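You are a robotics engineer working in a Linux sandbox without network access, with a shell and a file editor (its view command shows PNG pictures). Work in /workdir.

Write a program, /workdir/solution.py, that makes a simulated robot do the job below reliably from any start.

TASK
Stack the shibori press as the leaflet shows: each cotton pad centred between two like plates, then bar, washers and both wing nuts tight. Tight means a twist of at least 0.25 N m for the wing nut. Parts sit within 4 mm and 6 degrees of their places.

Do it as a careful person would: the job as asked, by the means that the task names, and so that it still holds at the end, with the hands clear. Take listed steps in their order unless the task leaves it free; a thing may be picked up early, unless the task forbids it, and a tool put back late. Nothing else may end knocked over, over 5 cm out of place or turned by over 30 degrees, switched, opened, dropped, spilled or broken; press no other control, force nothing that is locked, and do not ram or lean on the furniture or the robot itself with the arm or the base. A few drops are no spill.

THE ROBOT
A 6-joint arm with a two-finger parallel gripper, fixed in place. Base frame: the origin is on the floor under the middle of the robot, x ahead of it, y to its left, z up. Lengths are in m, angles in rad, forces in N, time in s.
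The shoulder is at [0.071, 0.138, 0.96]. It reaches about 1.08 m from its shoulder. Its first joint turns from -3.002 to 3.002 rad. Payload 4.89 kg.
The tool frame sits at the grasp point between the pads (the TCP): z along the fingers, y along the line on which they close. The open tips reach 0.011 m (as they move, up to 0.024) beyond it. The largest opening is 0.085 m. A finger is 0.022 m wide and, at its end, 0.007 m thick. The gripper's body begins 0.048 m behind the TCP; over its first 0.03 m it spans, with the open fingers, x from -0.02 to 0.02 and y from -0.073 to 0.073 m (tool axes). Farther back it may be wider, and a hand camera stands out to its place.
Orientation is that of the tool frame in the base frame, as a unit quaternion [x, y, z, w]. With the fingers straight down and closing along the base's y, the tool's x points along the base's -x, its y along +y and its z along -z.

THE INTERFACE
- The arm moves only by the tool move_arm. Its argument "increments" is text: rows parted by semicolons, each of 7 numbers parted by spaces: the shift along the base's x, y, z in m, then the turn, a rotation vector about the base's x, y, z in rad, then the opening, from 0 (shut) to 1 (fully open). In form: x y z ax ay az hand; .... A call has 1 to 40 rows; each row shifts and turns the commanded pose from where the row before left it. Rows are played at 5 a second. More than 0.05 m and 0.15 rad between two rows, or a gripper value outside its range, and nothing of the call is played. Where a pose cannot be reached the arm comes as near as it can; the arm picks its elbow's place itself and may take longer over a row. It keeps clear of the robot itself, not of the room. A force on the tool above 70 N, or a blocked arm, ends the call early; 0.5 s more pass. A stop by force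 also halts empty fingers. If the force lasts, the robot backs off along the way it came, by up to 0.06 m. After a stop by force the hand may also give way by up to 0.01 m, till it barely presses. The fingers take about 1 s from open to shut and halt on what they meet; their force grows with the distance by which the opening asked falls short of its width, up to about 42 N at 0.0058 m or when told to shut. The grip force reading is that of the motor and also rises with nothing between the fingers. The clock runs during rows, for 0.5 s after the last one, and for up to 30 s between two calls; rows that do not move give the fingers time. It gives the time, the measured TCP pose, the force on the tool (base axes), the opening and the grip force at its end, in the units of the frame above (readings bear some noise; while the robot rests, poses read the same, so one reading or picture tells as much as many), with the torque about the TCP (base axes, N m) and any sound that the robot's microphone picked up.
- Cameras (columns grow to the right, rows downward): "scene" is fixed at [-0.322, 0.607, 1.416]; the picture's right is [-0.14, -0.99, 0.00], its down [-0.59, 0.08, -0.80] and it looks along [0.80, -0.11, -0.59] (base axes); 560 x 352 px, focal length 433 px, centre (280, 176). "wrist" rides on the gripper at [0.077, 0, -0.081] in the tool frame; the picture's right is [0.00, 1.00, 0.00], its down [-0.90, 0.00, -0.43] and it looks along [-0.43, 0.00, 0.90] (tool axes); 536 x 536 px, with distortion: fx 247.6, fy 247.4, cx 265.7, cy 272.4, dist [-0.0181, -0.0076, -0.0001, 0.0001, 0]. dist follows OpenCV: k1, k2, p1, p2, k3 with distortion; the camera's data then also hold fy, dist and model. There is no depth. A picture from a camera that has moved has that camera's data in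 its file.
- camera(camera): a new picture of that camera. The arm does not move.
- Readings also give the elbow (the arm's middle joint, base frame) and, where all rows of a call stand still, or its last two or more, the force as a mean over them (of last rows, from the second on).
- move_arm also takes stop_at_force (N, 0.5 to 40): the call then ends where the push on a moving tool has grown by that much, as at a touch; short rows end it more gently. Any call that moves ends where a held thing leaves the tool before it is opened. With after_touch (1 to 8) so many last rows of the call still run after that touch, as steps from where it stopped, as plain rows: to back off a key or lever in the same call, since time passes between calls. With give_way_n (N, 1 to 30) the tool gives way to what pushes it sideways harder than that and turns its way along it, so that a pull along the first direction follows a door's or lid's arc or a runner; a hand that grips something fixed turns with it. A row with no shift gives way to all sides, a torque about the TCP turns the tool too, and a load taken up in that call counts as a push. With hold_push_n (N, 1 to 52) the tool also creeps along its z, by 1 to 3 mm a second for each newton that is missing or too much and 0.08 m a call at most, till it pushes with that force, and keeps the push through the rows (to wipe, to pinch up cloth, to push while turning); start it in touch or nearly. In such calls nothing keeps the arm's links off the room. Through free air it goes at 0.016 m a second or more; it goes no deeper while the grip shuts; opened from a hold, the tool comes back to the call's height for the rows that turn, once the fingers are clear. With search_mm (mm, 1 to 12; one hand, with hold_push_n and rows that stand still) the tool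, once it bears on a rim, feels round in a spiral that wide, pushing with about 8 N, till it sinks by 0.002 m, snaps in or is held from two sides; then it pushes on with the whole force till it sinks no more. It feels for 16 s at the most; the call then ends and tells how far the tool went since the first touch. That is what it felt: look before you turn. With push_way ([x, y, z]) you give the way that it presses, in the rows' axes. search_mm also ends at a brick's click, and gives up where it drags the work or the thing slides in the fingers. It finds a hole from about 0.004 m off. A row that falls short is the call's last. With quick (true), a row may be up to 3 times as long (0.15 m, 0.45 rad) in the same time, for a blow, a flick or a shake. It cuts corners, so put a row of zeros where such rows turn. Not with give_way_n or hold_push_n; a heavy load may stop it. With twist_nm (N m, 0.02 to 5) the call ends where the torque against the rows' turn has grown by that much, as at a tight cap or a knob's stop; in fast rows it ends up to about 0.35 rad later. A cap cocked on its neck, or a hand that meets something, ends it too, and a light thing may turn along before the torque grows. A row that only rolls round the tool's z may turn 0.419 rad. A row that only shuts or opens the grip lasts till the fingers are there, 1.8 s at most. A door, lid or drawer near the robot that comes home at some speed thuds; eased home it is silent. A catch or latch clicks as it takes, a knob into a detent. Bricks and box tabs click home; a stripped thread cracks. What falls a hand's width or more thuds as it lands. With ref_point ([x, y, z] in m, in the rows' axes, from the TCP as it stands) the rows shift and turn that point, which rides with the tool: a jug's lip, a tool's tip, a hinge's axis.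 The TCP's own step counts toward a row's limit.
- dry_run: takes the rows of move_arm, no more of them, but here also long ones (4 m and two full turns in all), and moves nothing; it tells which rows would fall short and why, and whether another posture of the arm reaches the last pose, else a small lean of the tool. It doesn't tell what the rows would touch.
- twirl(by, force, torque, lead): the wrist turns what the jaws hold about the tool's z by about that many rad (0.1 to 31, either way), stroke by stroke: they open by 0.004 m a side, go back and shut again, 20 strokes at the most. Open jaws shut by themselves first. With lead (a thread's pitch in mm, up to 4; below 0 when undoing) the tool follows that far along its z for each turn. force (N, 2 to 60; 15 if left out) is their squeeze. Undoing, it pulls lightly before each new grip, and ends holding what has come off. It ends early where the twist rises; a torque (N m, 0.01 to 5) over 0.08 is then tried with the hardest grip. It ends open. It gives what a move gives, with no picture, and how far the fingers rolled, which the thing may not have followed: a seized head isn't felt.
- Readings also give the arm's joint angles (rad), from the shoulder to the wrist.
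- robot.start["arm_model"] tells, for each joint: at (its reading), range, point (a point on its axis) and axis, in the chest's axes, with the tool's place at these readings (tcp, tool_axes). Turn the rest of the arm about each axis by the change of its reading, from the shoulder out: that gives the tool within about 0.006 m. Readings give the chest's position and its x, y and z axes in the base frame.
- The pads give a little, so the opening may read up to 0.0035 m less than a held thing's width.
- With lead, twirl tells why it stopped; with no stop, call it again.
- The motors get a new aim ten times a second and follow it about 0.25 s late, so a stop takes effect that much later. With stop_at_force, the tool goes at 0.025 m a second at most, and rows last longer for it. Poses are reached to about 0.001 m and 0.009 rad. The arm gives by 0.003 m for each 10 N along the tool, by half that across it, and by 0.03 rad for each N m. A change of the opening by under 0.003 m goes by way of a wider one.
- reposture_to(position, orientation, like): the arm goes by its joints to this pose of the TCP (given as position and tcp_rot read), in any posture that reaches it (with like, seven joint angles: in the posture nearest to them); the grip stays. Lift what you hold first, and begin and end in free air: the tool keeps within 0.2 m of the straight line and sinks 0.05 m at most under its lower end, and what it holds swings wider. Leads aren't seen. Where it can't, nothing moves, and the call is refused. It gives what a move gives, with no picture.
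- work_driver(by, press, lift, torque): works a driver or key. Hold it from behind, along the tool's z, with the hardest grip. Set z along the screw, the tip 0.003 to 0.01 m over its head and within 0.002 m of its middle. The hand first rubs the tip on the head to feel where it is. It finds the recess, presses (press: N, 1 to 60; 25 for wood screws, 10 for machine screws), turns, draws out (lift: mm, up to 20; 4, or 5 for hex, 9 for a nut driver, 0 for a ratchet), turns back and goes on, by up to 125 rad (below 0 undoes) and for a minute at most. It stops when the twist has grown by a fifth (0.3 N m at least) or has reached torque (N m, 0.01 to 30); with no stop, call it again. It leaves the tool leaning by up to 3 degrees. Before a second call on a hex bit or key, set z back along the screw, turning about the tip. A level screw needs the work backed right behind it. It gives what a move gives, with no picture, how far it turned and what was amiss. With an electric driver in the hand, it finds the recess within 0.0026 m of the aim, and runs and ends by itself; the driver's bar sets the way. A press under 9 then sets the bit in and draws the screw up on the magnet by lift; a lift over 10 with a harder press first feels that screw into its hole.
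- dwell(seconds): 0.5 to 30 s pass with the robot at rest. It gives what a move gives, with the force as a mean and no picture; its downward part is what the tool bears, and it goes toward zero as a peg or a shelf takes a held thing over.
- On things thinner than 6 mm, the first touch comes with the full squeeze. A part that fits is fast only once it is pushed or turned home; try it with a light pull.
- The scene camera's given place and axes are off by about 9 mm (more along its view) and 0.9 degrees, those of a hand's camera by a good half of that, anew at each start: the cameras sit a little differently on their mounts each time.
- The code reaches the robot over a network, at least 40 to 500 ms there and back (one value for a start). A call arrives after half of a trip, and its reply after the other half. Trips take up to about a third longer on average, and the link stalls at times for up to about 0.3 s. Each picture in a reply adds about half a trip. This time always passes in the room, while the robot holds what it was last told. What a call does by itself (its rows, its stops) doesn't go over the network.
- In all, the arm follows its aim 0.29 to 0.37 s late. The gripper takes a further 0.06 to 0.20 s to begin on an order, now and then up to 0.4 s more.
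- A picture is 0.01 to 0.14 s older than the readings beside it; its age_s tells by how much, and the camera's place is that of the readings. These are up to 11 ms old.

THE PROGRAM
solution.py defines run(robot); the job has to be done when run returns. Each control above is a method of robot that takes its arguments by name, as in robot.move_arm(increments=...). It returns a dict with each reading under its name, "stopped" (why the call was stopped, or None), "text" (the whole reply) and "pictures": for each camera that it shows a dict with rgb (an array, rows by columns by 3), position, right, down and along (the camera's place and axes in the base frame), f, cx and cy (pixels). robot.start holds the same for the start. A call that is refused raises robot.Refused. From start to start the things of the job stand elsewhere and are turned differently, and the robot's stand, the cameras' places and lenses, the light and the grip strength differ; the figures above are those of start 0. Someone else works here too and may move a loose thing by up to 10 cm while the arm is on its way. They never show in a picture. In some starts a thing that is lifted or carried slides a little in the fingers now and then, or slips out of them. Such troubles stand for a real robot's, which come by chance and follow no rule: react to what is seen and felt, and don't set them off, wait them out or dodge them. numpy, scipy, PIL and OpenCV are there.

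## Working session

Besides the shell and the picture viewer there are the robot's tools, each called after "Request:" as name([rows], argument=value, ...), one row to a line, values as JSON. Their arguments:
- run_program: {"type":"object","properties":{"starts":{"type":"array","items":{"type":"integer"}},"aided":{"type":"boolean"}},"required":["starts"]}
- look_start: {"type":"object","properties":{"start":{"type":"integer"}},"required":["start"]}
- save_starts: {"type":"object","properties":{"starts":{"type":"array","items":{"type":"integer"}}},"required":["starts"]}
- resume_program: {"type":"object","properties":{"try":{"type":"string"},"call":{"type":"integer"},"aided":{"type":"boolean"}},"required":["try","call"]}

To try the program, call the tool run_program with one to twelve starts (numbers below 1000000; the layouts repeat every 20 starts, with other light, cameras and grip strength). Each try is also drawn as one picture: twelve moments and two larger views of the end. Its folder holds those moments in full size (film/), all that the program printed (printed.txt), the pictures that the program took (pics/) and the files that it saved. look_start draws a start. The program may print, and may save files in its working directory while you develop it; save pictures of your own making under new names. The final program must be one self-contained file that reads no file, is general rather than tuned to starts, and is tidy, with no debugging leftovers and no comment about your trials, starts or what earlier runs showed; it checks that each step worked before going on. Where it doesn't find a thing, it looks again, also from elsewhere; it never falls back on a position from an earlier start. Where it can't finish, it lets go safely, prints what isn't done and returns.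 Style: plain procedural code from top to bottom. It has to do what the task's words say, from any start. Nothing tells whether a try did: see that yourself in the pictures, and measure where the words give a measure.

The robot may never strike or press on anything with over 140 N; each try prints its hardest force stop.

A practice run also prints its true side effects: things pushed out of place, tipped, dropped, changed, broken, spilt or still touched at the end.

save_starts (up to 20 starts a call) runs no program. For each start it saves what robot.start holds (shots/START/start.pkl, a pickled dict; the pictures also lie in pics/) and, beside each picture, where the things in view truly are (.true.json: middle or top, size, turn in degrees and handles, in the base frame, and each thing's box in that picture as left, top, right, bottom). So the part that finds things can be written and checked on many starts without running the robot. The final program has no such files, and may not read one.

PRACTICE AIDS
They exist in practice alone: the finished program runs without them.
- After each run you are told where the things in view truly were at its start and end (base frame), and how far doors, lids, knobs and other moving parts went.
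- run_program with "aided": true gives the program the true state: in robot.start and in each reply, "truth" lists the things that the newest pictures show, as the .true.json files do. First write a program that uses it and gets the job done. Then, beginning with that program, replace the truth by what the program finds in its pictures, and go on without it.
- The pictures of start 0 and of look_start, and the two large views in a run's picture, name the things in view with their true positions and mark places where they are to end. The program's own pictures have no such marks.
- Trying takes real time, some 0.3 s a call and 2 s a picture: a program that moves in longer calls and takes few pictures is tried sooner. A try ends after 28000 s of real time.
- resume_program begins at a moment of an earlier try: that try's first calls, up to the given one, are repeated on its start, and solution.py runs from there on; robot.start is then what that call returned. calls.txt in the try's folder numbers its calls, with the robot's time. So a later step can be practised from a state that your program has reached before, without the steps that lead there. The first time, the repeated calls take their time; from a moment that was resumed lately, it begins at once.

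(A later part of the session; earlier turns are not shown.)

View /workdir/dev/a.png

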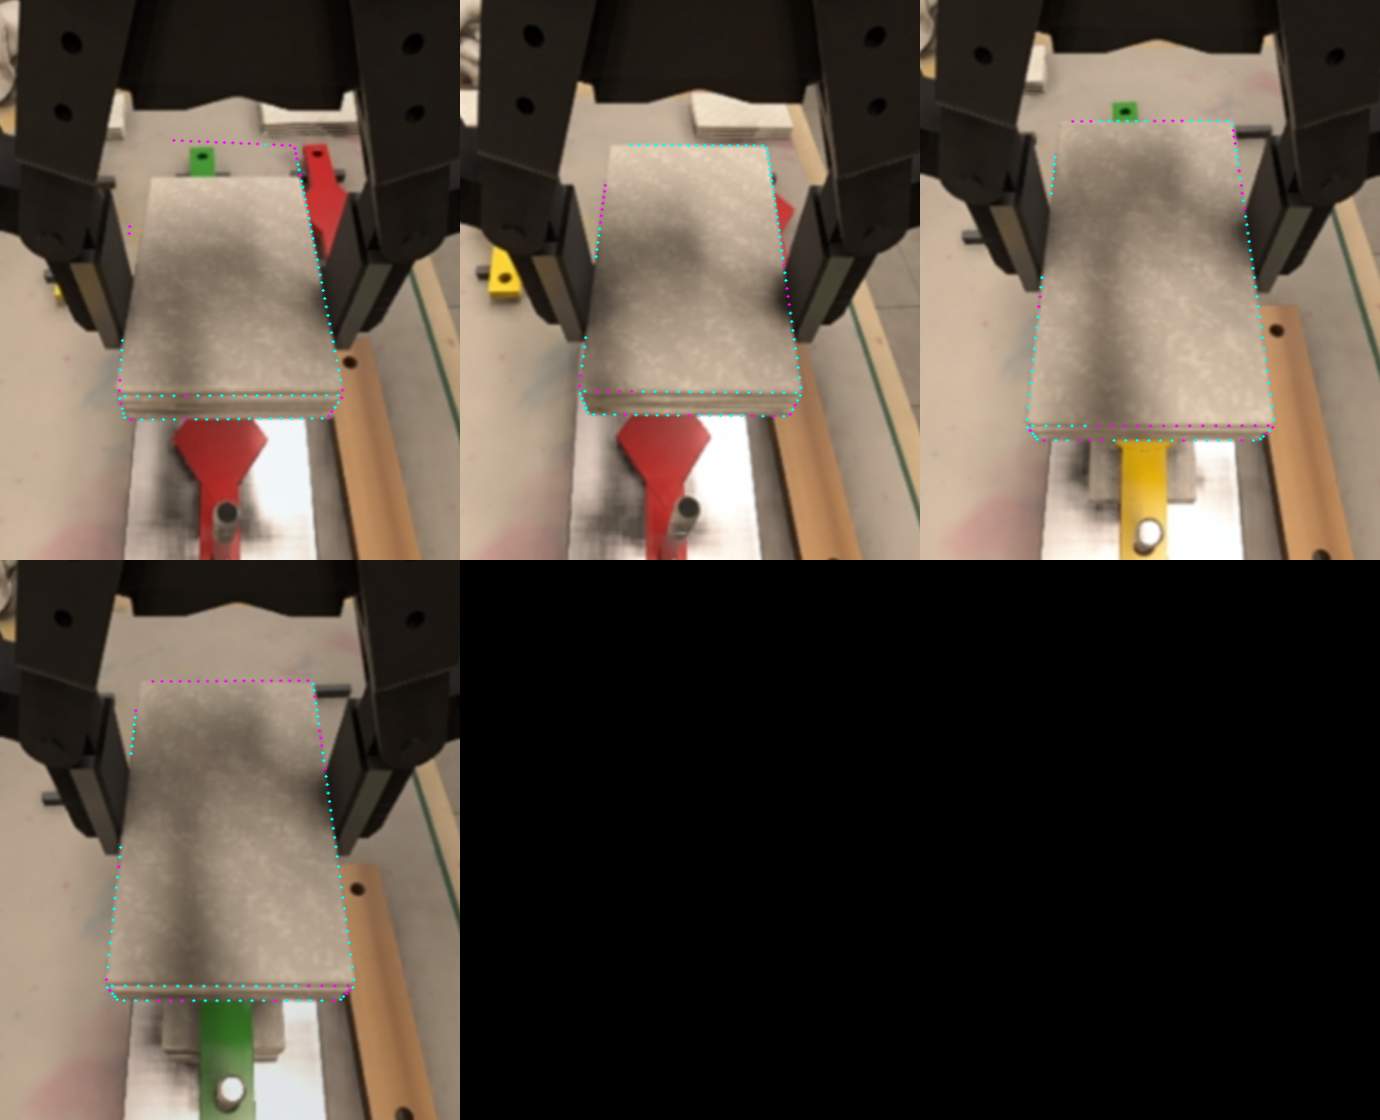

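```bash
cd /workdir && cat dev/build.sh && cat dev/tail.py && cat dev/off.py && sed -n 1,420p dev/main.py
```

```text
cd /workdir; cat dev/main.py dev/tail.py > solution.py; python3 -c "import solution"


# ---- development logging
import pickle as _pk, time as _tm
np.set_printoptions(suppress=True, linewidth=220, precision=1)
_views = []
_lines = []
def _t(it):
    if it is None: return 'None'
    return '%s(%.1f %.1f %.1f y%.1f t%.1f s%.2f)' % (it.kind, *(it.p * 1e3), np.degrees(yaw_of(it.R)), np.degrees(tilt_of(it.R)), it.support)
def _log(*a):
    _lines.append(' '.join(['%6.1f' % arm.reading['clock'], *map(str, a)]))
def _hook(name, after):
    f = globals()[name]
    def g(*a, **k):
        r = f(*a, **k); after(r, *a, **k); return r
    globals()[name] = g
def _state():
    r = arm.reading
    return 'p%s F%s M%s gap%.1f %s' % (arm.p * 1e3, np.array(r['contact_force']), r['moment'], r['finger_gap'] * 1e3, (r['stopped'] or '')[:60])
def _held():
    h = arm.held
    return 'none' if not h else '%s rot%s' % (h.p * 1e3, np.degrees(rotvec(DOWN @ h.R)))
def _look(r, *a, **k):
    _views.append(r); _log('   pic', len(_views) - 1)
_hook('look', _look)
_hook('find_bench', lambda r: _log('bench', room.centre * 1e3, np.degrees(room.yaw)))
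_hook('calibrate', lambda r: _log('mount', room.mount * 1e3, 'bench', room.centre * 1e3))
_hook('find_press', lambda r, v, o: _log('PRESS', _t(room.press)))
_hook('take_stock', lambda r, v: _log('STOCK', *map(_t, room.loose)))
_hook('confirmed', lambda r, it, v, o=(): _log('   conf', _t(it), r) if len(v) == 1 and room.press else None)
_hook('pick', lambda r, it, s: _log('pick' if r else 'PICK FAILED', _t(it), _state(), _held()))
_hook('measure_held', lambda r, v: _log('  held' if r else '  HELD NOT SEEN', _held(), 's%.2f' % v.held.support))
_hook('press_unmoved', lambda r, v, o: None if r else _log('  PRESS MOVED'))
_hook('settle', lambda r, p, R, *a, **k: _log('   settle', (p - arm.p) * 1e3, np.degrees(rotvec(R @ arm.R.T)), _state()))
_hook('lower', lambda r, *a: _log('   lower', r, _state()))
_hook('enter_rods', lambda r, *a, **k: _log('  entered' if r else '  NOT ENTERED', _state()))
_hook('place', lambda r, i: _log('place' if r else 'PLACE FAILED', i, _state(), 'z-goal %.1f' % ((held_part().p[2] - place_of(i).p[2]) * 1e3)))
_hook('inspect', lambda r, g: _log('inspect', len(room.stack), _t(r), None if r is None else (room.press.R.T @ (r.p - g.p) * 1e3, bool(in_place(r, g)))))
_hook('twist', lambda r: _log('   twist %.3f wrist %.2f' % (r, wrist_turn(arm.p, arm.R))))
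_hook('roll', lambda r, a, *b, **k: _log('   roll %.2f w%.2f' % (a, wrist_turn(arm.p, arm.R)), _state()) if a < 0 else None)
_hook('screw', lambda r, n, *a: _log('screw', r, _t(n), _state()))
for _n in ('grip_nut', 'put_back', 'regrip'):
    _hook(_n, lambda r, *a, _n=_n: _log(_n, r, _state()))
_hook('play', lambda r, *a, **k: _log('   STOP', arm.reading['stopped'][:100]) if not r and not k else None)
_run = run
def run(robot):
    try:
        _run(robot)
    finally:
        open('log.txt', 'w').write('\n'.join(_lines) + '\n')
        for v in _views: v.image = v.image.astype(np.float16)
        _pk.dump(dict(views=_views, room=vars(room), arm={k: v for k, v in vars(arm).items() if k != 'robot'}), open('log.pkl', 'wb'))
        print('end', arm.reading['clock'], [l[:24] for l in _lines if 'FAILED' in l or 'NOT ' in l or 'MOVED' in l][:8])
import sys,pickle,re,numpy as np,cv2
sys.path.insert(0,'/workdir/dev')
import main as M
from main import *
np.set_printoptions(suppress=True,linewidth=220,precision=1)
def load(run):
    d=pickle.load(open(f'/workdir/runs/{run}/log.pkl','rb'))
    for v in d['views']: v.image=v.image.astype(np.float32)
    vars(room).update(d['room']); vars(arm).update(d['arm'])
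    return d['views'],open(f'/workdir/runs/{run}/log.txt' if __import__('os').path.exists(f'/workdir/runs/{run}/log.txt') else f'/workdir/runs/{run}/printed.txt').read().split('\n')
def T(it):
    if it is None: return 'None'
    return '%s(%.1f %.1f %.1f y%.1f t%.1f s%.2f)' % (it.kind, *(it.p * 1e3), np.degrees(yaw_of(it.R)), np.degrees(tilt_of(it.R)), it.support)
def draw(view,items=(),others=(),z=2,box=None,at=None):
    im=cv2.resize(np.clip(view.image,0,255).astype(np.uint8),None,fx=z,fy=z,interpolation=cv2.INTER_CUBIC)
    allu=[]
    for it in items:
        P,Tn=visible_edges(view,it,others)
        if len(P)==0: continue
        G,o,w=edge_offsets(view,P,Tn,2)
        for u,oo,ww in zip(pixels(view,P),o,w):
            u=(u+0.5)*z-0.5; allu.append(u)
            cv2.circle(im,(int(u[0]*16),int(u[1]*16)),14,(0,255,255) if ww>0.3 and abs(oo)<0.7 else (255,0,255),-1,cv2.LINE_AA,4)
    if at is not None: allu=[(pixels(view,np.array(at))+0.5)*z]
    if box and allu:
        c=(np.min(allu,0)+np.max(allu,0))/2
        im=cv2.getRectSubPix(im,box,tuple(float(x) for x in np.round(c)+0.5))
    elif box: im=np.zeros((box[1],box[0],3),np.uint8)
    return im[::-1,::-1]
def sheet(ims,cols,name='/workdir/dev/a.png'):
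    ims=list(ims)
    while len(ims)%cols: ims.append(np.zeros_like(ims[0]))
    cv2.imwrite(name,np.vstack([np.hstack(ims[i:i+cols]) for i in range(0,len(ims),cols)])[...,::-1])
"""Stacks the shibori press: plates and pads on the two rods, then bar, washers and wing nuts.

Every part is found and measured by fitting a model of its edges to the hand camera's pictures.
Lengths are in m, angles in rad. A thing's pose (p, R) is that of the middle of its underside.
"""
from types import SimpleNamespace

import cv2
import numpy as np
from scipy.spatial import ConvexHull
from scipy.spatial.transform import Rotation

# The leaflet's order, from the bottom up: the part and its place along the press.
ROD = 0.07
ORDER = [('red', 0), ('pad', 0), ('red', 0), ('yellow', 0), ('pad', 0), ('yellow', 0),
         ('green', 0), ('pad', 0), ('green', 0), ('bar', 0),
         ('washer', -ROD), ('washer', ROD), ('nut', -ROD), ('nut', ROD)]
PLATES = ('red', 'yellow', 'green')
PLATE_LENGTH = 0.17        # as it looks from afar, with its thickness
REST_HEIGHT = 0.009        # of the rests that plates and washers are laid out on
SLAB_HEIGHT = 0.022
ROD_HEIGHT = 0.15
THREAD_START = 0.014       # a nut slides this far down a rod before its thread takes
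PITCH = 0.00125
SNUG, TIGHT = 0.2, 0.4     # twists in N m
COMPLIANCE = 0.00015       # of the arm, sideways, in m per N
FULL_GAP = 0.0853
CARRY_HEIGHT = 0.205       # of the tool over the bench

# How far a fit may shift (x, y, z) and turn (about x, y, z) a thing.
FLAT = [0.05, 0.05, 1e-5, 1e-5, 1e-5, 1.0]
LEVEL = [0.05, 0.05, 0.02, 1e-5, 1e-5, 1.0]
LOOSE = [0.05, 0.05, 0.02, 0.1, 0.1, 1.0]

UP = np.array([0.0, 0.0, 1.0])
DOWN = np.diag([-1.0, 1.0, -1.0])

arm = SimpleNamespace()    # the robot, its last readings and what it holds
room = SimpleNamespace()   # what has been seen so far


# ---------------------------------------------------------------- geometry

def turn(vector):
    return Rotation.from_rotvec(vector).as_matrix()


def rotvec(R):
    return Rotation.from_matrix(R).as_rotvec()


def wrap(angle, period=2 * np.pi):
    return (angle + period / 2) % period - period / 2


def heading(angle):
    return np.array([np.cos(angle), np.sin(angle), 0.0])


def yaw_of(R):
    return np.arctan2(R[1, 0] - R[0, 1], R[0, 0] + R[1, 1])


def tilt_of(R):
    return np.arccos(min(1.0, abs(R[2, 2])))


def unit(v):
    return v / np.maximum(np.linalg.norm(v, axis=-1, keepdims=True), 1e-12)


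def apart(a, b):
    """The level distance between two points."""
    return np.hypot(a[0] - b[0], a[1] - b[1])


def ring(radius, x=0.0, corners=32):
    a = (np.arange(corners) + 0.5) * 2 * np.pi / corners
    return np.stack([x + radius * np.cos(a), radius * np.sin(a)], 1)


def oblong(length, width, x=0.0):
    return np.array([[1, 1], [-1, 1], [-1, -1], [1, -1]]) * [length / 2, width / 2] + [x, 0]


def prism(outline, low, high):
    return np.array([[x, y, z] for z in (low, high) for x, y in outline])


def faces(corners):
    """The planes (normal, offset) that bound a convex solid."""
    return np.unique(ConvexHull(corners).equations.round(7) + 0.0, axis=0)


def posed(planes, p, R):
    normals = planes[:, :3] @ R.T
    return np.c_[normals, planes[:, 3] - normals @ p]


def outside(planes, points):
    """About how far each point lies outside a convex solid."""
    return (points @ planes[:, :3].T + planes[:, 3]).max(1)


def hidden(planes, points, eye):
    """Which points a convex solid hides from the eye."""
    a = points @ planes[:, :3].T + planes[:, 3]
    b = planes[:, :3] @ eye + planes[:, 3]
    t = a / np.where(a == b, 1e-12, a - b)
    enter = np.where(a > 0, np.where(b > 0, 2.0, t), 0.0).max(1)
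    leave = np.where((b > 0) & (a <= 0), t, 1.0).min(1)
    return enter < leave


# ---------------------------------------------------------------- the parts and the hand

def model(solids, holes, top, spacing=0.003, **facts):
    """Samples the edges of a part made of convex solids, with round holes in its top face."""
    planes = [faces(solid) for solid in solids]
    rows = []
    for k, corners in enumerate(solids):
        hull = ConvexHull(corners)
        for i, neighbours in enumerate(hull.neighbors):
            for j in neighbours[neighbours > i]:
                n1, n2 = hull.equations[[i, j], :3]
                a, b = corners[np.intersect1d(hull.simplices[i], hull.simplices[j])]
                count = int(np.ceil(np.linalg.norm(b - a) / spacing)) if n1 @ n2 < 0.9999 else 0
                rows += [[*(a + (s + 0.5) / count * (b - a)), *unit(b - a), *n1, *n2, k] for s in range(count)]
    for x, radius in holes:
        for a in np.arange(16) * np.pi / 8:
            rows.append([*([x, 0, top] + radius * heading(a)), *heading(a + np.pi / 2), *UP, *-heading(a), -1])
    rows = np.array(rows)
    for k, solid in enumerate(planes):
        rows = rows[np.isin(rows[:, 12], (k, -1)) | (outside(solid, rows[:, :3]) > 1e-4)]
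    return SimpleNamespace(solids=solids, planes=planes, holes=holes, top=top, points=rows[:, :3],
                           tangents=rows[:, 3:6], normals=rows[:, 6:12].reshape(-1, 2, 3), owner=rows[:, 12],
                           small=np.abs(rows[:, :2]).max() < 0.03, **facts)


def plate(middle, **facts):
    solids = [prism(oblong(0.1657, 0.0217), 0.0004, 0.008), prism(middle, 0.0004, 0.008)]
    return model(solids, [(-ROD, 0.005), (ROD, 0.005)], 0.008, height=0.008, tips=0.001, enough=0.5, **facts)


# The solids follow the edges as they are seen, just inside the parts' bevels.
# colour: ranges of log(red / green), log(blue / green) and log(brightness), all against the board's grey.
# width, yaws, tips: the grip's opening, its turns against the part, the fingertips' height on the part.
# enough: the share of its edges that must show in the pictures.
WING = [(0.006, 0.002), (0.0193, 0.011), (0.0193, 0.017), (0.018, 0.02), (0.012, 0.019), (0.006, 0.01)]
WINGS = [np.array([[side * x, y, z] for x, z in WING for y in (-0.002, 0.002)]) for side in (-1, 1)]
RODS = [prism(ring(0.0038, x, 16), 0.0214, 0.1494) for x in (-ROD, ROD)]
KINDS = {
    'red': plate(np.array([[0.0447, 0], [0, 0.0288], [-0.0447, 0], [0, -0.0288]]), name='red diamond plate',
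                 colour=((0.25, 2), (-0.3, 0.5), (-3, 0.5)), width=0.0488, yaws=(0.572, -0.572)),
    'yellow': plate(ring(0.0279, corners=48), name='yellow round plate',
                    colour=((-0.25, 0.25), (-3, -0.3), (-0.5, 2)), width=0.056, yaws=(0,)),
    'green': plate(oblong(0.0517, 0.0517), name='green square plate',
                   colour=((-2, -0.2), (-2, -0.03), (-1.2, 1)), width=0.052, yaws=(0,)),
    'pad': model([prism(oblong(0.0993, 0.0553), 0, 0.0137)], [], 0.0137, name='cotton pad', height=0.014,
                 colour=((-0.2, 0.04), (-0.02, 0.25), (0, 2)), width=0.056, yaws=(0,), tips=0.002, enough=0.55),
    'bar': model([prism(oblong(0.1796, 0.0356), 0, 0.014)], [(-ROD, 0.005), (ROD, 0.005)], 0.014, name='bar',
                 height=0.014, colour=((0.09, 0.35), (-0.5, -0.11), (-0.8, 0.5)), width=0.036, yaws=(0,),
                 tips=0.002, enough=0.55),
    'washer': model([prism(ring(0.012), 0.0004, 0.003)], [(0, 0.0043)], 0.003, name='washer', height=0.003,
                    colour=((-0.2, 0.08), (-0.1, 0.3), (-0.9, 2)), width=0.024, yaws=np.arange(6) * np.pi / 6,
                    tips=-0.0005, enough=0.45),
    'nut': model([prism(ring(0.008, corners=24), 0, 0.01)] + WINGS, [(0, 0.0041)], 0.01, 0.0015, name='wing nut',
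                 height=0.02, colour=((-0.08, 0.45), (-2, -0.25), (-1.6, 0.8)), width=0.039, yaws=(np.pi / 2,),
                 tips=0.0105, enough=0.45),
    'base': model([prism(oblong(0.1992, 0.1092), 0, 0.0214)] + RODS, [], 0.0214, 0.004, name='press base',
                  colour=((-0.2, 0.06), (-0.03, 0.3), (-0.9, 2)), enough=0.35),
    'rods': model(RODS, [], 0.0214, enough=0.45),
}


def thing(kind, p, R):
    return SimpleNamespace(kind=kind, p=np.array(p, float), R=R, support=0.0)


def solids_of(item):
    return [posed(planes, item.p, item.R) for planes in KINDS[item.kind].planes]


def tip_reach(gap):
    """How far the fingertips reach beyond the tool's point; they swing on arcs."""
    return 0.011 + 0.05715 * (np.sqrt(1 - (gap / 0.1143 - 0.11) ** 2) - 0.772)


def hand_solids(gap, p, R):
    """The gripper's body, the camera, the box opposite it, and both fingers with their links."""
    tip, g = tip_reach(gap), gap / 2
    solids = [prism(oblong(0.04, 0.15), -0.075, -0.055), prism(oblong(0.038, 0.036, 0.08), -0.2, -0.083),
              prism(oblong(0.032, 0.032, -0.044), -0.2, -0.083)]
    finger = [(g, tip + 0.001), (g + 0.009, tip + 0.001), (g + 0.018, tip - 0.045), (g, tip - 0.045)]
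    link = [(g, tip - 0.04), (g + 0.02, tip - 0.035), (g + 0.036, tip - 0.062), (0.075, -0.07), (0, -0.07)]
    for outline, half in ((finger, 0.0125), (link, 0.021)):
        solids += [np.array([[x, side * y, z] for x in (-half, half) for y, z in outline]) for side in (-1, 1)]
    return [posed(faces(solid), p, R) for solid in solids]


# ---------------------------------------------------------------- moving

def note(reading):
    arm.reading = reading
    arm.p = np.array(reading['position'])
    arm.R = Rotation.from_quat(reading['tcp_rot']).as_matrix()


def measure_arm(start):
    """Takes from the arm's model the lengths that bound its reach."""
    links = start['arm_model']
    points, across, along = np.array(links['point']), np.array(links['axis'][1]), np.array(links['tool_axes'][2])
    to_tool = np.array(links['tcp']) - points[5]
    arm.pivot = np.array(start['chest position']) + points[0]
    arm.stretch = sum(np.linalg.norm(np.cross(points[b] - points[a], across)) for a, b in ((1, 3), (3, 4))) - 0.004
    arm.side = (points[5] - points[0]) @ across
    arm.hand = to_tool @ along
    arm.knuckle = np.linalg.norm(np.cross(to_tool, along))


def hand(yaw, lean=0.0):
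    """The tool pointing down, with its camera looking towards yaw."""
    return turn(yaw * UP) @ turn([0, -lean, 0]) @ DOWN


def bearing(p):
    """The hand's yaw at which the wrist joint is in the middle of its range."""
    d = p - arm.pivot
    return np.arctan2(d[1], d[0]) - np.arcsin(min(1.0, arm.side / np.hypot(d[0], d[1])))


def wrist_turn(p, R):
    return wrap(yaw_of(R @ DOWN) - bearing(p))


def reachable(p, R):
    d = p - arm.hand * R[:, 2] - arm.pivot
    out = np.sqrt(max(d[0] ** 2 + d[1] ** 2 - arm.side ** 2, 0)) - arm.knuckle
    return np.hypot(out, d[2]) < arm.stretch


def within_reach(p, R):
    p = np.array(p, float)
    inward = unit((arm.pivot - p) * [1, 1, 0])
    while not reachable(p, R) and apart(p, arm.pivot) > 0.3:
        p += 0.004 * inward
    return p


def play(steps, rest=0, **options):
    """Plays shifts and turns, then rests; False if something stopped the arm."""
    rows = [[*step, arm.gap / FULL_GAP] for step in [*steps] + [[0] * 6] * rest]
    for first in range(0, len(rows), 40):
        text = '; '.join(' '.join('%.6f' % value for value in row) for row in rows[first:first + 40])
        note(arm.robot.move_arm(increments=text, **options))
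        if arm.reading['stopped']:
            return False
    return True


def move(*poses, step=0.04, rest=1, **options):
    """Goes through the poses in straight lines, turning the way that keeps the wrist in its range."""
    p, R, steps = arm.p, arm.R, []
    for end, end_R in poses:
        begin = p
        yaws = [bearing(q) + wrist_turn(q, Q) for q, Q in ((p, R), (end, end_R))]
        leans = [rotvec(turn(-yaw * UP) @ Q @ DOWN) for yaw, Q in zip(yaws, (R, end_R))]
        swing = np.hypot(yaws[1] - yaws[0], np.linalg.norm(leans[1] - leans[0]))
        count = int(max(1, np.ceil(max(np.linalg.norm(end - begin) / step, swing / 0.135))))
        for s in np.arange(1, count + 1) / count:
            q = begin + s * (end - begin)
            Q = turn(np.interp(s, (0, 1), yaws) * UP) @ turn(leans[0] + s * (leans[1] - leans[0])) @ DOWN
            steps.append([*(q - p), *rotvec(Q @ R.T)])
            p, R = q, Q
    return play(steps, rest, **options)


def overhead(p, R):
    return within_reach([p[0], p[1], max(p[2], room.level + CARRY_HEIGHT)], R), R


def travel(p, R):
    """Goes up, across and, feeling its way, down to the pose; False if it did not get there."""
    p = within_reach(p, R)
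    above = overhead(p, R)
    if not move(overhead(arm.p, arm.R), above, rest=2):
        return False
    if above[0][2] > p[2] + 0.001:
        move((p, R), step=0.005, rest=2, stop_at_force=8)
    return np.linalg.norm(arm.p - p) < 0.01


def settle(p, R, lever=0.02, tolerance=0.0005):
    """Trims the pose until points within lever of the tool are on their marks."""
    for _ in range(5):
        shift, swing = p - arm.p, rotvec(R @ arm.R.T)
        if np.hypot(*shift[:2]) + lever * abs(swing[2]) < tolerance and abs(shift[2]) < 0.0008:
            return
        if np.linalg.norm(shift) > 0.01 or np.linalg.norm(swing) > 0.1:
            return
        play([0.6 * np.r_[shift, swing]], rest=1)


def lower(height, step, force):
    """Goes straight down to that height; True if the tool met something on the way."""
    drop = arm.p[2] - height
    count = int(np.ceil(drop / step))
    return count > 0 and not play([[0, 0, -drop / count, 0, 0, 0]] * count, stop_at_force=force)


def fingers(gap):
    arm.gap = min(gap, FULL_GAP)
    play([], rest=3)


def gripping(kind):
    return -0.005 < arm.reading['finger_gap'] - KINDS[kind].width < 0.003


def held_part():
    return thing(arm.held.kind, arm.p + arm.R @ arm.held.p, arm.R @ arm.held.R)


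def let_go():
    """Opens a little and rises straight up until the fingers are over the rods."""
    if arm.gap == 0:
        fingers(arm.reading['finger_gap'] + 0.012)
    arm.held = None
    top = room.level + CARRY_HEIGHT
    if arm.p[2] < top:
        move((arm.p + min(0.03, top - arm.p[2]) * UP, arm.R), step=0.008, rest=0)
        move(overhead(arm.p, arm.R), step=0.02)


# ---------------------------------------------------------------- pictures

def look(camera='wrist'):
    """A new picture, with what is needed to project into it."""
    reply = arm.robot.camera(camera=camera)
    picture = reply['pictures'][camera]
    return view_of(picture, camera == 'wrist')


def view_of(picture, on_hand):
    view = SimpleNamespace(
        image=cv2.GaussianBlur(picture['rgb'].astype(np.float32), (0, 0), 0.6), on_hand=on_hand,
        eye=np.array(picture['position']), axes=np.array([picture[k] for k in ('right', 'down', 'along')]).T,
        f=np.array([picture['f'], picture.get('fy', picture['f'])]), middle=np.array([picture['cx'], picture['cy']]),
        dist=picture.get('dist', np.zeros(5)), screens=[], held=None)
    view.grey = np.median(view.image, (0, 1))
    if on_hand:
        solids = hand_solids(arm.reading['finger_gap'], arm.p, arm.R)
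        view.screens = solids[:1] + solids[3:]
        if arm.held:
            view.held = held_part()
        uv, seen = in_sight(view, bench_grid(room.centre, (0.37, 0.13), 0.01))
        view.grey = np.median(sample(view, uv)[seen], 0) if seen.sum() > 30 else room.grey
    return view


def camera_of(view):
    """The camera's place and axes, corrected for how it really sits on the hand."""
    if not view.on_hand:
        return view.eye, view.axes
    return view.eye + view.axes @ room.mount[:3], view.axes @ turn(room.mount[3:])


def pixels(view, points):
    eye, axes = camera_of(view)
    d = (points - eye) @ axes
    x, y = [d[..., k] / np.maximum(d[..., 2], 1e-3) for k in (0, 1)]
    k1, k2, p1, p2, k3 = view.dist
    r2 = np.minimum(x * x + y * y, 3.0)
    gain = 1 + r2 * (k1 + r2 * (k2 + r2 * k3))
    return np.stack([x * gain + 2 * p1 * x * y + p2 * (r2 + 2 * x * x),
                     y * gain + 2 * p2 * x * y + p1 * (r2 + 2 * y * y)], -1) * view.f + view.middle


def sample(view, uv):
    uv = uv.astype(np.float32)
    return cv2.remap(view.image, uv[..., 0], uv[..., 1], cv2.INTER_CUBIC, borderMode=cv2.BORDER_REPLICATE)


def in_sight(view, points, item=None, others=()):
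    """The pixels of points (of the item), and which of them neither the hand nor other things hide."""
    eye, _ = camera_of(view)
    uv = pixels(view, points)
    seen = (uv >= 6).all(-1) & (uv < np.array(view.image.shape[1::-1]) - 7).all(-1)
    lifted = points + 0.002 * unit(eye - points)
    things = [other for other in (view.held, *others) if other and other is not item]
    for planes in view.screens + [planes for other in things for planes in solids_of(other)]:
        seen[seen] = ~hidden(planes - [0, 0, 0, 0.0005], lifted[seen], eye)
    return uv, seen


def bench_grid(centre, half, cell):
    along, across = np.meshgrid(*[np.arange(-h, h, cell) for h in half])
    return centre + along[..., None] * heading(room.yaw) + across[..., None] * heading(room.yaw + np.pi / 2)


def likeness(kind, view, rgb):
    """From 0 to 1: how well colours suit that kind of part in redness, blueness and brightness."""
    tint = np.log((room.grey if view.on_hand else view.grey) + 10)
    r, g, b = np.moveaxis(np.log(np.maximum(rgb, 0) + 10) - tint, -1, 0)
    features = (r - g, b - g, g + tint[1] - np.log(view.grey[1] + 10))
    return np.array([np.clip(0.5 + np.minimum(x - low, high - x) / soft, 0, 1)
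                     for x, (low, high), soft in zip(features, KINDS[kind].colour, (0.06, 0.06, 0.15))])


# ---------------------------------------------------------------- fitting models to pictures

def visible_edges(view, item, others):
    """Points and directions of the item's outlines and creases that this view should show."""
    m = KINDS[item.kind]
    eye = (camera_of(view)[0] - item.p) @ item.R
    to_eye = unit(eye - m.points)
    facing = np.einsum('nij,nj->ni', m.normals, to_eye)
    front = facing > 0
    sharp = (m.normals[:, 0] * m.normals[:, 1]).sum(1) < 0.5
    keep = front.any(1) & (sharp | ~front.all(1)) & ((m.owner >= 0) | front[:, 0])
```

```bash
cd /workdir && sed -n 420,800p dev/main.py
```

```text
    keep = front.any(1) & (sharp | ~front.all(1)) & ((m.owner >= 0) | front[:, 0])
    for k, planes in enumerate(m.planes):
        keep &= ~((np.maximum(m.owner, 0) != k) & hidden(planes, m.points + 0.0003 * to_eye, eye))
    # The lower edge of a side that is only a pixel or two wide merges with its upper edge.
    narrow = facing.max(1) * m.top * view.f[0] / np.linalg.norm(eye - m.points, axis=1) < 3
    keep &= ~(narrow & (m.normals[:, :, 2].min(1) < -0.99))
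    points = item.p + m.points[keep] @ item.R.T
    seen = in_sight(view, points, item, others)[1]
    return points[seen], m.tangents[keep][seen] @ item.R.T


def edge_offsets(view, points, tangents, reach):
    """Looks across each expected edge: its pixels per m of shift, the offset found, and a weight."""
    uv = pixels(view, points)
    slope = np.stack([pixels(view, points + 1e-4 * axis) - uv for axis in np.eye(3)], 1) / 1e-4
    along = unit(np.einsum('nk,nkj->nj', tangents, slope))
    across = along[:, ::-1] * [1, -1]
    steps = np.arange(-reach - 1, reach + 1.01, 0.25)
    strips = [sample(view, (uv + k * along)[:, None] + steps[:, None] * across[:, None]) for k in (-1, 0, 1)]
    mean = sum(strips) / 3
    rise = np.linalg.norm(mean[:, 4:] - mean[:, :-4], axis=2)
    sideways = np.linalg.norm(strips[2] - strips[0], axis=2)[:, 3:-3] / 2
    a, b, c = rise[:, :-2], rise[:, 1:-1], rise[:, 2:]
    offset = steps[3:-3] + 0.125 * (a - c) / np.minimum(a - 2 * b + c, -1e-6)
    peak = (b >= a) & (b > c) & (b > 1.2 * sideways)
    offset = np.where(peak, offset, 0)
    strength = peak * b / (mean.mean((1, 2))[:, None] + 30)
    merit = strength ** 2.5 / (strength ** 2 + 0.04 ** 2) * np.exp(-0.5 * (offset / (0.6 * reach)) ** 2)
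    best = np.arange(len(points)), merit.argmax(1)
    return np.einsum('nkj,nj->nk', slope, across), offset[best], strength[best] ** 2 / (strength[best] ** 2 + 0.06 ** 2)


def fit(items, views, slack, others=(), calibrate=False, reaches=(9, 7, 5, 3, 2, 2)):
    """Moves the items (and the camera on its mount) until their edges lie on those in the views."""
    n = 6 * len(items)
    prior = np.r_[np.tile(slack, len(items)), [0.01] * 3 + [0.02] * 3 if calibrate else [1e-7] * 6] ** -2.0
    moved = np.zeros(n + 6)
    for reach in reaches:
        found = []
        for i, item in enumerate(items):
            item.support = 0.0
            for view in views:
                points, tangents = visible_edges(view, item, others)
                if len(points) < 12:
                    continue
                eye, axes = camera_of(view)
                slope, offset, weight = edge_offsets(view, points, tangents, reach)
                rows = np.zeros((len(points), n + 6))
                rows[:, 6 * i:6 * i + 6] = np.c_[slope, np.cross(points - item.p, slope)]
                rows[:, n:] = -np.c_[slope @ axes, np.cross(points - eye, slope) @ axes]
                found.append((rows, offset, weight, np.full(len(points), i)))
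        if not found:
            return
        rows, offset, weight, whose = map(np.concatenate, zip(*found))
        step = np.zeros(n + 6)
        for scale in reach * np.array([0.6, 0.4, 0.25, 0.2]):
            trust = weight / (1 + ((offset - rows @ step) / scale) ** 2) ** 2
            step = np.linalg.solve(rows.T @ (trust[:, None] * rows) + np.diag(prior),
                                   rows.T @ (trust * offset) - prior * moved)
        moved += step
        room.mount = room.mount + step[n:]
        agreement = weight * np.exp(-0.5 * ((offset - rows @ step) / 0.7) ** 2)
        for i, item in enumerate(items):
            item.p = item.p + step[6 * i:6 * i + 3]
            item.R = turn(step[6 * i + 3:6 * i + 6]) @ item.R
            item.support = agreement[whose == i].sum() / max((whose == i).sum(), 1)


def measure(item, view, heights, others):
    """The item fitted to the view: lying level at one of the heights, unless another pose suits it clearly better."""
    free = thing(item.kind, item.p, item.R)
    fit([free], [view], LOOSE, others)
    eye, _ = camera_of(view)
    best = free
    for height in heights:
        start = min(item, free, key=lambda guess: abs(guess.p[2] - height))
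        if abs(start.p[2] - height) < 0.008:
            p = eye + (start.p - eye) * (height - eye[2]) / (start.p[2] - eye[2])
            flat = thing(item.kind, p, turn(yaw_of(start.R) * UP))
            fit([flat], [view], FLAT, others)
            if flat.support > best.support * (0.8 if best is free else 1):
                best = flat
    return best


def on_a_rod(item):
    """Whether a rod would pass through the item where it has no hole."""
    for x in (-ROD, ROD) if room.press and item.kind != 'base' else ():
        rod = room.press.p + room.press.R @ [x, 0, 0]
        point = np.r_[rod[:2], item.p[2] + KINDS[item.kind].top / 2]
        holes = [item.p + item.R @ [hole, 0, 0] for hole, _ in KINDS[item.kind].holes]
        inside = any(outside(planes, point[None])[0] < 0 for planes in solids_of(item))
        if inside and point[2] < rod[2] + ROD_HEIGHT and all(apart(hole, rod) > 0.005 for hole in holes):
            return True
    return False


def confirmed(item, views, others=()):
    """Whether the fitted item shows enough of its edges and its own colour, and could lie there."""
    m = KINDS[item.kind]
    if item.support < m.enough or item.kind in ('base', 'rods'):
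        return item.support >= m.enough
    rim = m.points[(m.owner >= 0) & (np.abs(m.points[:, 2] - m.top) < 1e-4)]
    face = item.p + np.vstack([rim * [k, k, 1] for k in (0.75, 0.5, 0.25)[:1 if m.small else 3]]) @ item.R.T
    shares = []
    for view in views:
        uv, seen = in_sight(view, face, item, others)
        shares += list(likeness(item.kind, view, sample(view, uv[None])[0])[:2].prod(0)[seen])
    return len(shares) > 0 and np.mean(shares) > 0.4 and not on_a_rod(item)


def edge_field(image):
    """The edges' doubled direction, which is the same from dark to light and back, and their energy."""
    gx, gy = [cv2.Sobel(image, cv2.CV_32F, *d, scale=1 / 8).reshape(*image.shape[:2], -1) for d in ((1, 0), (0, 1))]
    return np.dstack([(gx * gx - gy * gy).sum(2), (2 * gx * gy).sum(2)]), (gx * gx + gy * gy).sum(2)[..., None]


def stencil(kind, yaw, cell):
    """The part from above: its edge field, and its face against its surroundings."""
    m = KINDS[kind]
    n = int(np.linalg.norm(m.points[:, :2], axis=1).max() / cell) + 5
    fine = np.zeros((8 * n + 4, 8 * n + 4), np.float32)
    shapes = [(solid, 1) for solid in m.solids] + [(prism(ring(r, x), 0, 0), 0) for x, r in m.holes]
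    for corners, value in shapes:
        outline = np.round((corners @ turn(yaw * UP).T)[:, :2] / cell * 4 + 4 * n + 1.5).astype(np.int32)
        cv2.fillConvexPoly(fine, cv2.convexHull(outline), value)
    face = cv2.resize(fine, (2 * n + 1, 2 * n + 1), interpolation=cv2.INTER_AREA)
    field, energy = edge_field(cv2.GaussianBlur(face, (0, 0), 0.8))
    size = np.sqrt(energy) + 1e-6
    border = cv2.dilate(face, np.ones((7, 7))) - face
    contrast = 0 if kind in ('washer', 'base') else 0.4
    return np.dstack([field / size / size.sum(), 0.7 * face / face.sum() - contrast * border / border.sum()])


def search(kind, views, centre, half, count):
    """The likeliest poses of a part lying level with centre, from the views merged into one map."""
    m = KINDS[kind]
    cell = 0.0012 if m.small else 0.0025
    grid = bench_grid(centre + m.top * UP, half, cell)
    total, weights = np.zeros(grid.shape), np.full((*grid.shape[:2], 1), 1e-3)
    for view in views:
        uv, seen = in_sight(view, grid)
        rgb = sample(view, uv)
        field, energy = edge_field(np.log(np.maximum(rgb, 0) + 30))
        ray = camera_of(view)[0] - grid
        weight = cv2.erode(seen.astype(np.float32), np.ones((3, 3))) * (0.3 * ray[..., 2] / (ray * ray).sum(2)) ** 3
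        total += weight[..., None] * np.dstack([field / (energy + 0.02 ** 2), likeness(kind, view, rgb).prod(0)])
        weights += weight[..., None]
    n = len(stencil(kind, 0, cell)) // 2
    merged = np.pad(total / weights, ((n, n), (n, n), (0, 0))).astype(np.float32)
    yaws = np.linspace(0, np.pi, {'washer': 1, 'nut': 18}.get(kind, 48), endpoint=False)
    scores = np.array([cv2.matchTemplate(merged, stencil(kind, yaw, cell).astype(np.float32), cv2.TM_CCORR)
                       for yaw in yaws])
    best, found = scores.max(0), []
    for _ in range(count):
        at = np.unravel_index(best.argmax(), best.shape)
        yaw = room.yaw + yaws[scores[:, at[0], at[1]].argmax()]
        found.append(thing(kind, grid[at] - m.top * UP, turn(yaw * UP)))
        best[np.linalg.norm(grid - grid[at], axis=2) < (0.015 if m.small else 0.035)] = -1
    return found


def candidates(goal, view, reach, others):
    """Fits of a part at or near where it should be, the best first; lying as expected counts in a fit's favour."""
    guesses = [goal] + search(goal.kind, [view], goal.p, (reach, reach), 2)
    found = [measure(guess, view, [goal.p[2]], others) for guess in guesses]
    for item in found:
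        item.support += 0.15 * in_place(item, goal)
    return sorted(found, key=lambda item: -item.support)


def in_place(item, goal):
    swing = 0 if KINDS[item.kind].small else wrap(yaw_of(item.R) - yaw_of(goal.R), np.pi)
    return apart(item.p, goal.p) < 0.0025 and abs(item.p[2] - goal.p[2]) < 0.0035 and abs(swing) < 0.05


def detect(kind, views, count, levels, slack=LOOSE):
    """Up to count loose parts of that kind on the bench, the best seen first."""
    others = [room.press] + room.stack if room.press and kind != 'base' else room.stack
    guesses = [guess for level in levels
               for guess in search(kind, views, room.centre + level * UP, (0.55, 0.3), count + 1)]
    for guess in guesses:
        fit([guess], views, slack, others, reaches=(6, 4, 3, 2, 2))
    found = []
    for guess in sorted(guesses, key=lambda item: -item.support):
        known = [item for item in found + room.stack if item.kind == kind]
        if all(np.linalg.norm(guess.p - item.p) > 0.012 for item in known) and confirmed(guess, views, others):
            found.append(guess)
    return found[:count]


# ---------------------------------------------------------------- finding things

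def view_from(target, height, yaw, lean=0.0, ahead=0.04):
    """A picture of the target with the camera that high over the bench."""
    R = hand(yaw, lean)
    eye = np.array([target[0], target[1], room.level + height]) - (ahead + height * np.tan(lean)) * heading(yaw)
    travel(eye - R @ arm.eye, R)
    return look()


def frame_bench(points):
    """Lays the bench's middle and long direction through the plates; its left is room.yaw + pi."""
    along = np.linalg.svd(points[:, :2] - points[:, :2].mean(0))[2][0]
    room.yaw = bearing(points.mean(0)) - np.pi / 2
    room.yaw += wrap(np.arctan2(along[1], along[0]) - room.yaw, np.pi)
    axes = turn(room.yaw * UP)
    room.level = np.median(points[:, 2]) - REST_HEIGHT
    room.centre = axes @ ((points @ axes).min(0) + (points @ axes).max(0)) / 2
    room.centre[2] = room.level


def plates_from_afar(view):
    """Rough places of the plates in the scene picture; their length tells how far away they are."""
    blobs = []
    for kind in PLATES:
        count, labels = cv2.connectedComponents((likeness(kind, view, view.image).prod(0) > 0.5).astype(np.uint8))
        areas = np.bincount(labels.ravel())
        for label in sorted(range(1, count), key=lambda k: -areas[k])[:2]:
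            uv = np.argwhere(labels == label)[:, ::-1]
            rays = np.c_[(uv - view.middle) / view.f, np.ones(len(uv))] @ view.axes.T
            rays /= -rays[:, 2:]
            width, length = sorted(cv2.minAreaRect(rays[:, :2].astype(np.float32))[1])
            if len(uv) > 120 and 1.8 * width < length < 4 * width:
                blobs.append((rays.mean(0), PLATE_LENGTH / length))
    drop = np.median([own for _, own in blobs]) if blobs else 0
    return np.array([view.eye + drop * ray for ray, own in blobs if abs(own - drop) < 0.2 * drop])


def find_bench():
    """Finds the plates in the scene picture, swinging the arm aside if it hides them."""
    for swing in (0.0, 0.4, -0.8, 1.2):
        if swing:
            aside = turn(swing * UP)
            move((arm.pivot + aside @ (arm.p - arm.pivot), aside @ arm.R))
        points = plates_from_afar(look('scene'))
        if len(points) >= 3 and np.ptp(points, axis=0).max() > 0.25:
            frame_bench(points - KINDS['red'].top * UP)
            return
    raise RuntimeError('the plates are not in sight')


def calibrate():
    """Looks at the plates from many sides to learn how the camera sits on the hand; returns the views."""
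    out = room.yaw + np.pi / 2
    for swing in (0.0, 0.5, -0.5):
        views = [view_from(room.centre, 0.42, out + swing)]
        room.grey = views[0].grey
        plates = [item for kind in PLATES for item in detect(kind, views, 2, [REST_HEIGHT], LEVEL)]
        if len(plates) >= 5:
            break
    else:
        raise RuntimeError('the plates are not in sight')
    frame_bench(np.array([item.p for item in plates]))
    out = room.yaw + np.pi / 2
    for along, swing, lean in ((-0.25, 0, 0), (-0.23, 0.6, 0), (-0.23, 1.4, 0), (-0.22, -1.4, 0.35), (0, 0, -0.3),
                               (0.25, 0, 0), (0.23, -1.4, 0), (0.22, 1.4, 0.35)):
        views.append(view_from(room.centre + along * heading(room.yaw), 0.3 - 0.05 * lean, out + swing, lean))
        fit(plates, views, LEVEL, calibrate=True, reaches=(12, 9, 6, 4, 2))
    frame_bench(np.array([item.p for item in plates]))
    plates = [item for kind in PLATES for item in detect(kind, views, 2, [REST_HEIGHT], LEVEL)]
    if len(plates) < 4:
        raise RuntimeError('the hand camera could not be calibrated')
    fit(plates, views, LEVEL, calibrate=True, reaches=(3, 2, 2))
    frame_bench(np.array([item.p for item in plates]))
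    return views


def sweep(round_number):
    """New pictures of the whole bench, from other places in each round."""
    out = room.yaw + np.pi / 2
    swing = (0.0, 0.9, -0.9)[round_number % 3]
    views = []
    for across, height, yaw, order in ((-0.05, 0.3, out + swing, 1), (0.08, 0.34, out - 0.5 - swing, -1)):
        for along in (-0.32, 0.0, 0.32)[::order]:
            target = room.centre + along * heading(room.yaw) + across * heading(out)
            views.append(view_from(target, height, yaw))
    return views


def find_press(views, riders):
    """Finds the base in the views, or in new ones, and measures its rods from three sides; the riders move with it."""
    for round_number in range(4):
        for press in detect('base', views, 1, [0.0], FLAT):
            side = bearing(press.p) + wrap(yaw_of(press.R) + np.pi / 2 - bearing(press.p), np.pi)
            close = [view_from(press.p, 0.285, side + swing, ahead=0.07) for swing in (-1.0, 0.0, 1.0)]
            fit([press], close, FLAT, reaches=(5, 3, 2))
            rods = thing('rods', press.p, press.R)
            fit([rods], close, FLAT, reaches=(3, 2, 2))
            if confirmed(press, close) and confirmed(rods, close):
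                yaw = yaw_of(room.press.R) if room.press else room.yaw
                press.p, press.R = rods.p, turn((yaw + wrap(yaw_of(rods.R) - yaw, np.pi)) * UP)
                for item in riders:
                    shift = press.R @ room.press.R.T
                    item.p, item.R = press.p + shift @ (item.p - room.press.p), shift @ item.R
                room.press = press
                return
        views = sweep(round_number)
    raise RuntimeError('the press base was not found')


def press_unmoved(view, riders):
    """Whether the view shows the base where it was measured."""
    press = thing('base', room.press.p, room.press.R)
    fit([press], [view], FLAT, riders, reaches=(5, 3, 2, 2))
    swing = wrap(yaw_of(press.R) - yaw_of(room.press.R))
    return press.support > 0.25 and apart(press.p, room.press.p) < 0.002 and abs(swing) < 0.025


def take_stock(views):
    """Finds all parts that are still to be stacked. Those that lie somewhere new come first."""
    to_do = [kind for kind, _ in ORDER[len(room.stack):]]
    found = []
    for kind in dict.fromkeys(to_do):
        levels = [0.0, REST_HEIGHT] if room.loose or kind in PLATES + ('washer',) else [0.0]
        found += detect(kind, views, to_do.count(kind), levels)
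    known = room.loose
    room.loose = sorted(found, key=lambda item: (any(apart(item.p, old.p) < 0.004 for old in known),
                                                 apart(item.p, room.press.p)))


# ---------------------------------------------------------------- picking up

def grip_pose(item, shift):
    """The grip on the item that is in reach, keeps clearest of other things and turns the wrist least."""
    m = KINDS[item.kind]
    tips = max(m.tips, room.level + 0.0007 - item.p[2])
    level = turn(yaw_of(item.R) * UP) if tilt_of(item.R) < (0.15 if m.small else 0.03) else item.R
    obstacles = np.vstack([other.p + KINDS[other.kind].points @ other.R.T
                           for other in [room.press] + room.stack + room.loose])
    obstacles = obstacles[obstacles[:, 2] > item.p[2] + tips - 0.001]
    options = []
    for yaw in [yaw + half for yaw in m.yaws for half in (0, np.pi)]:
        R = level @ hand(yaw)
        p = item.p + (tips + tip_reach(m.width)) * level[:, 2] + shift * R[:, 0]
        wrist = abs(wrist_turn(p, R))
        if wrist > 2.6:
            continue
        if apart(p, arm.p) < 0.03:
            wrist += 2 * np.linalg.norm(rotvec(R @ arm.R.T))
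        for spare in (0.014, 0.008):
            room_left = min(outside(planes, obstacles).min() for planes in hand_solids(m.width + spare, p, R))
            cost = wrist + 1000 * max(0.004 - room_left, 0) - 300 * spare + 100 * (not reachable(p, R))
            options.append((cost, p, R, m.width + spare))
    return min(options, key=lambda option: option[0])[1:]


def pick(item, shift):
    """Checks the item from just above, grips it and lifts it; False if it is not there or not held."""
    m = KINDS[item.kind]
    others = [room.press] + room.stack
    for attempt in range(3):
        p, R, arm.gap = grip_pose(item, shift)
        above = p - max(0.03, m.height + 0.015) * R[:, 2]
        if attempt == 0:
            travel(above, R)
        else:
            move((above, R), step=0.005, rest=2, stop_at_force=8)
        view = look()
        item = measure(item, view, [room.level, room.level + REST_HEIGHT, place_of(len(room.stack)).p[2]], others)
        if not confirmed(item, [view], others):
            return False
        p, R, _ = grip_pose(item, shift)
        if apart(p - 0.03 * R[:, 2], arm.p) < 0.006 and np.linalg.norm(rotvec(R @ arm.R.T)) < 0.15:
            break
    else:
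        return False
    ready = p - (m.height - m.tips + 0.004) * R[:, 2]
    move((ready, R), step=0.005, stop_at_force=8)
    settle(ready, R, tolerance=0.0008)
    move((p, R), step=0.003, stop_at_force=6)
    if np.linalg.norm(arm.p - p) > 0.003:
        return False
    settle(p, R, tolerance=0.001)
    fingers(0)
    if not gripping(item.kind):
        return False
    # The fingers bring the part to their middle and square it up.
    inside = arm.R.T @ (item.p - arm.p) * [1, 0, 1]
    twist = yaw_of(DOWN @ arm.R.T @ item.R)
    if item.kind == 'washer':
```

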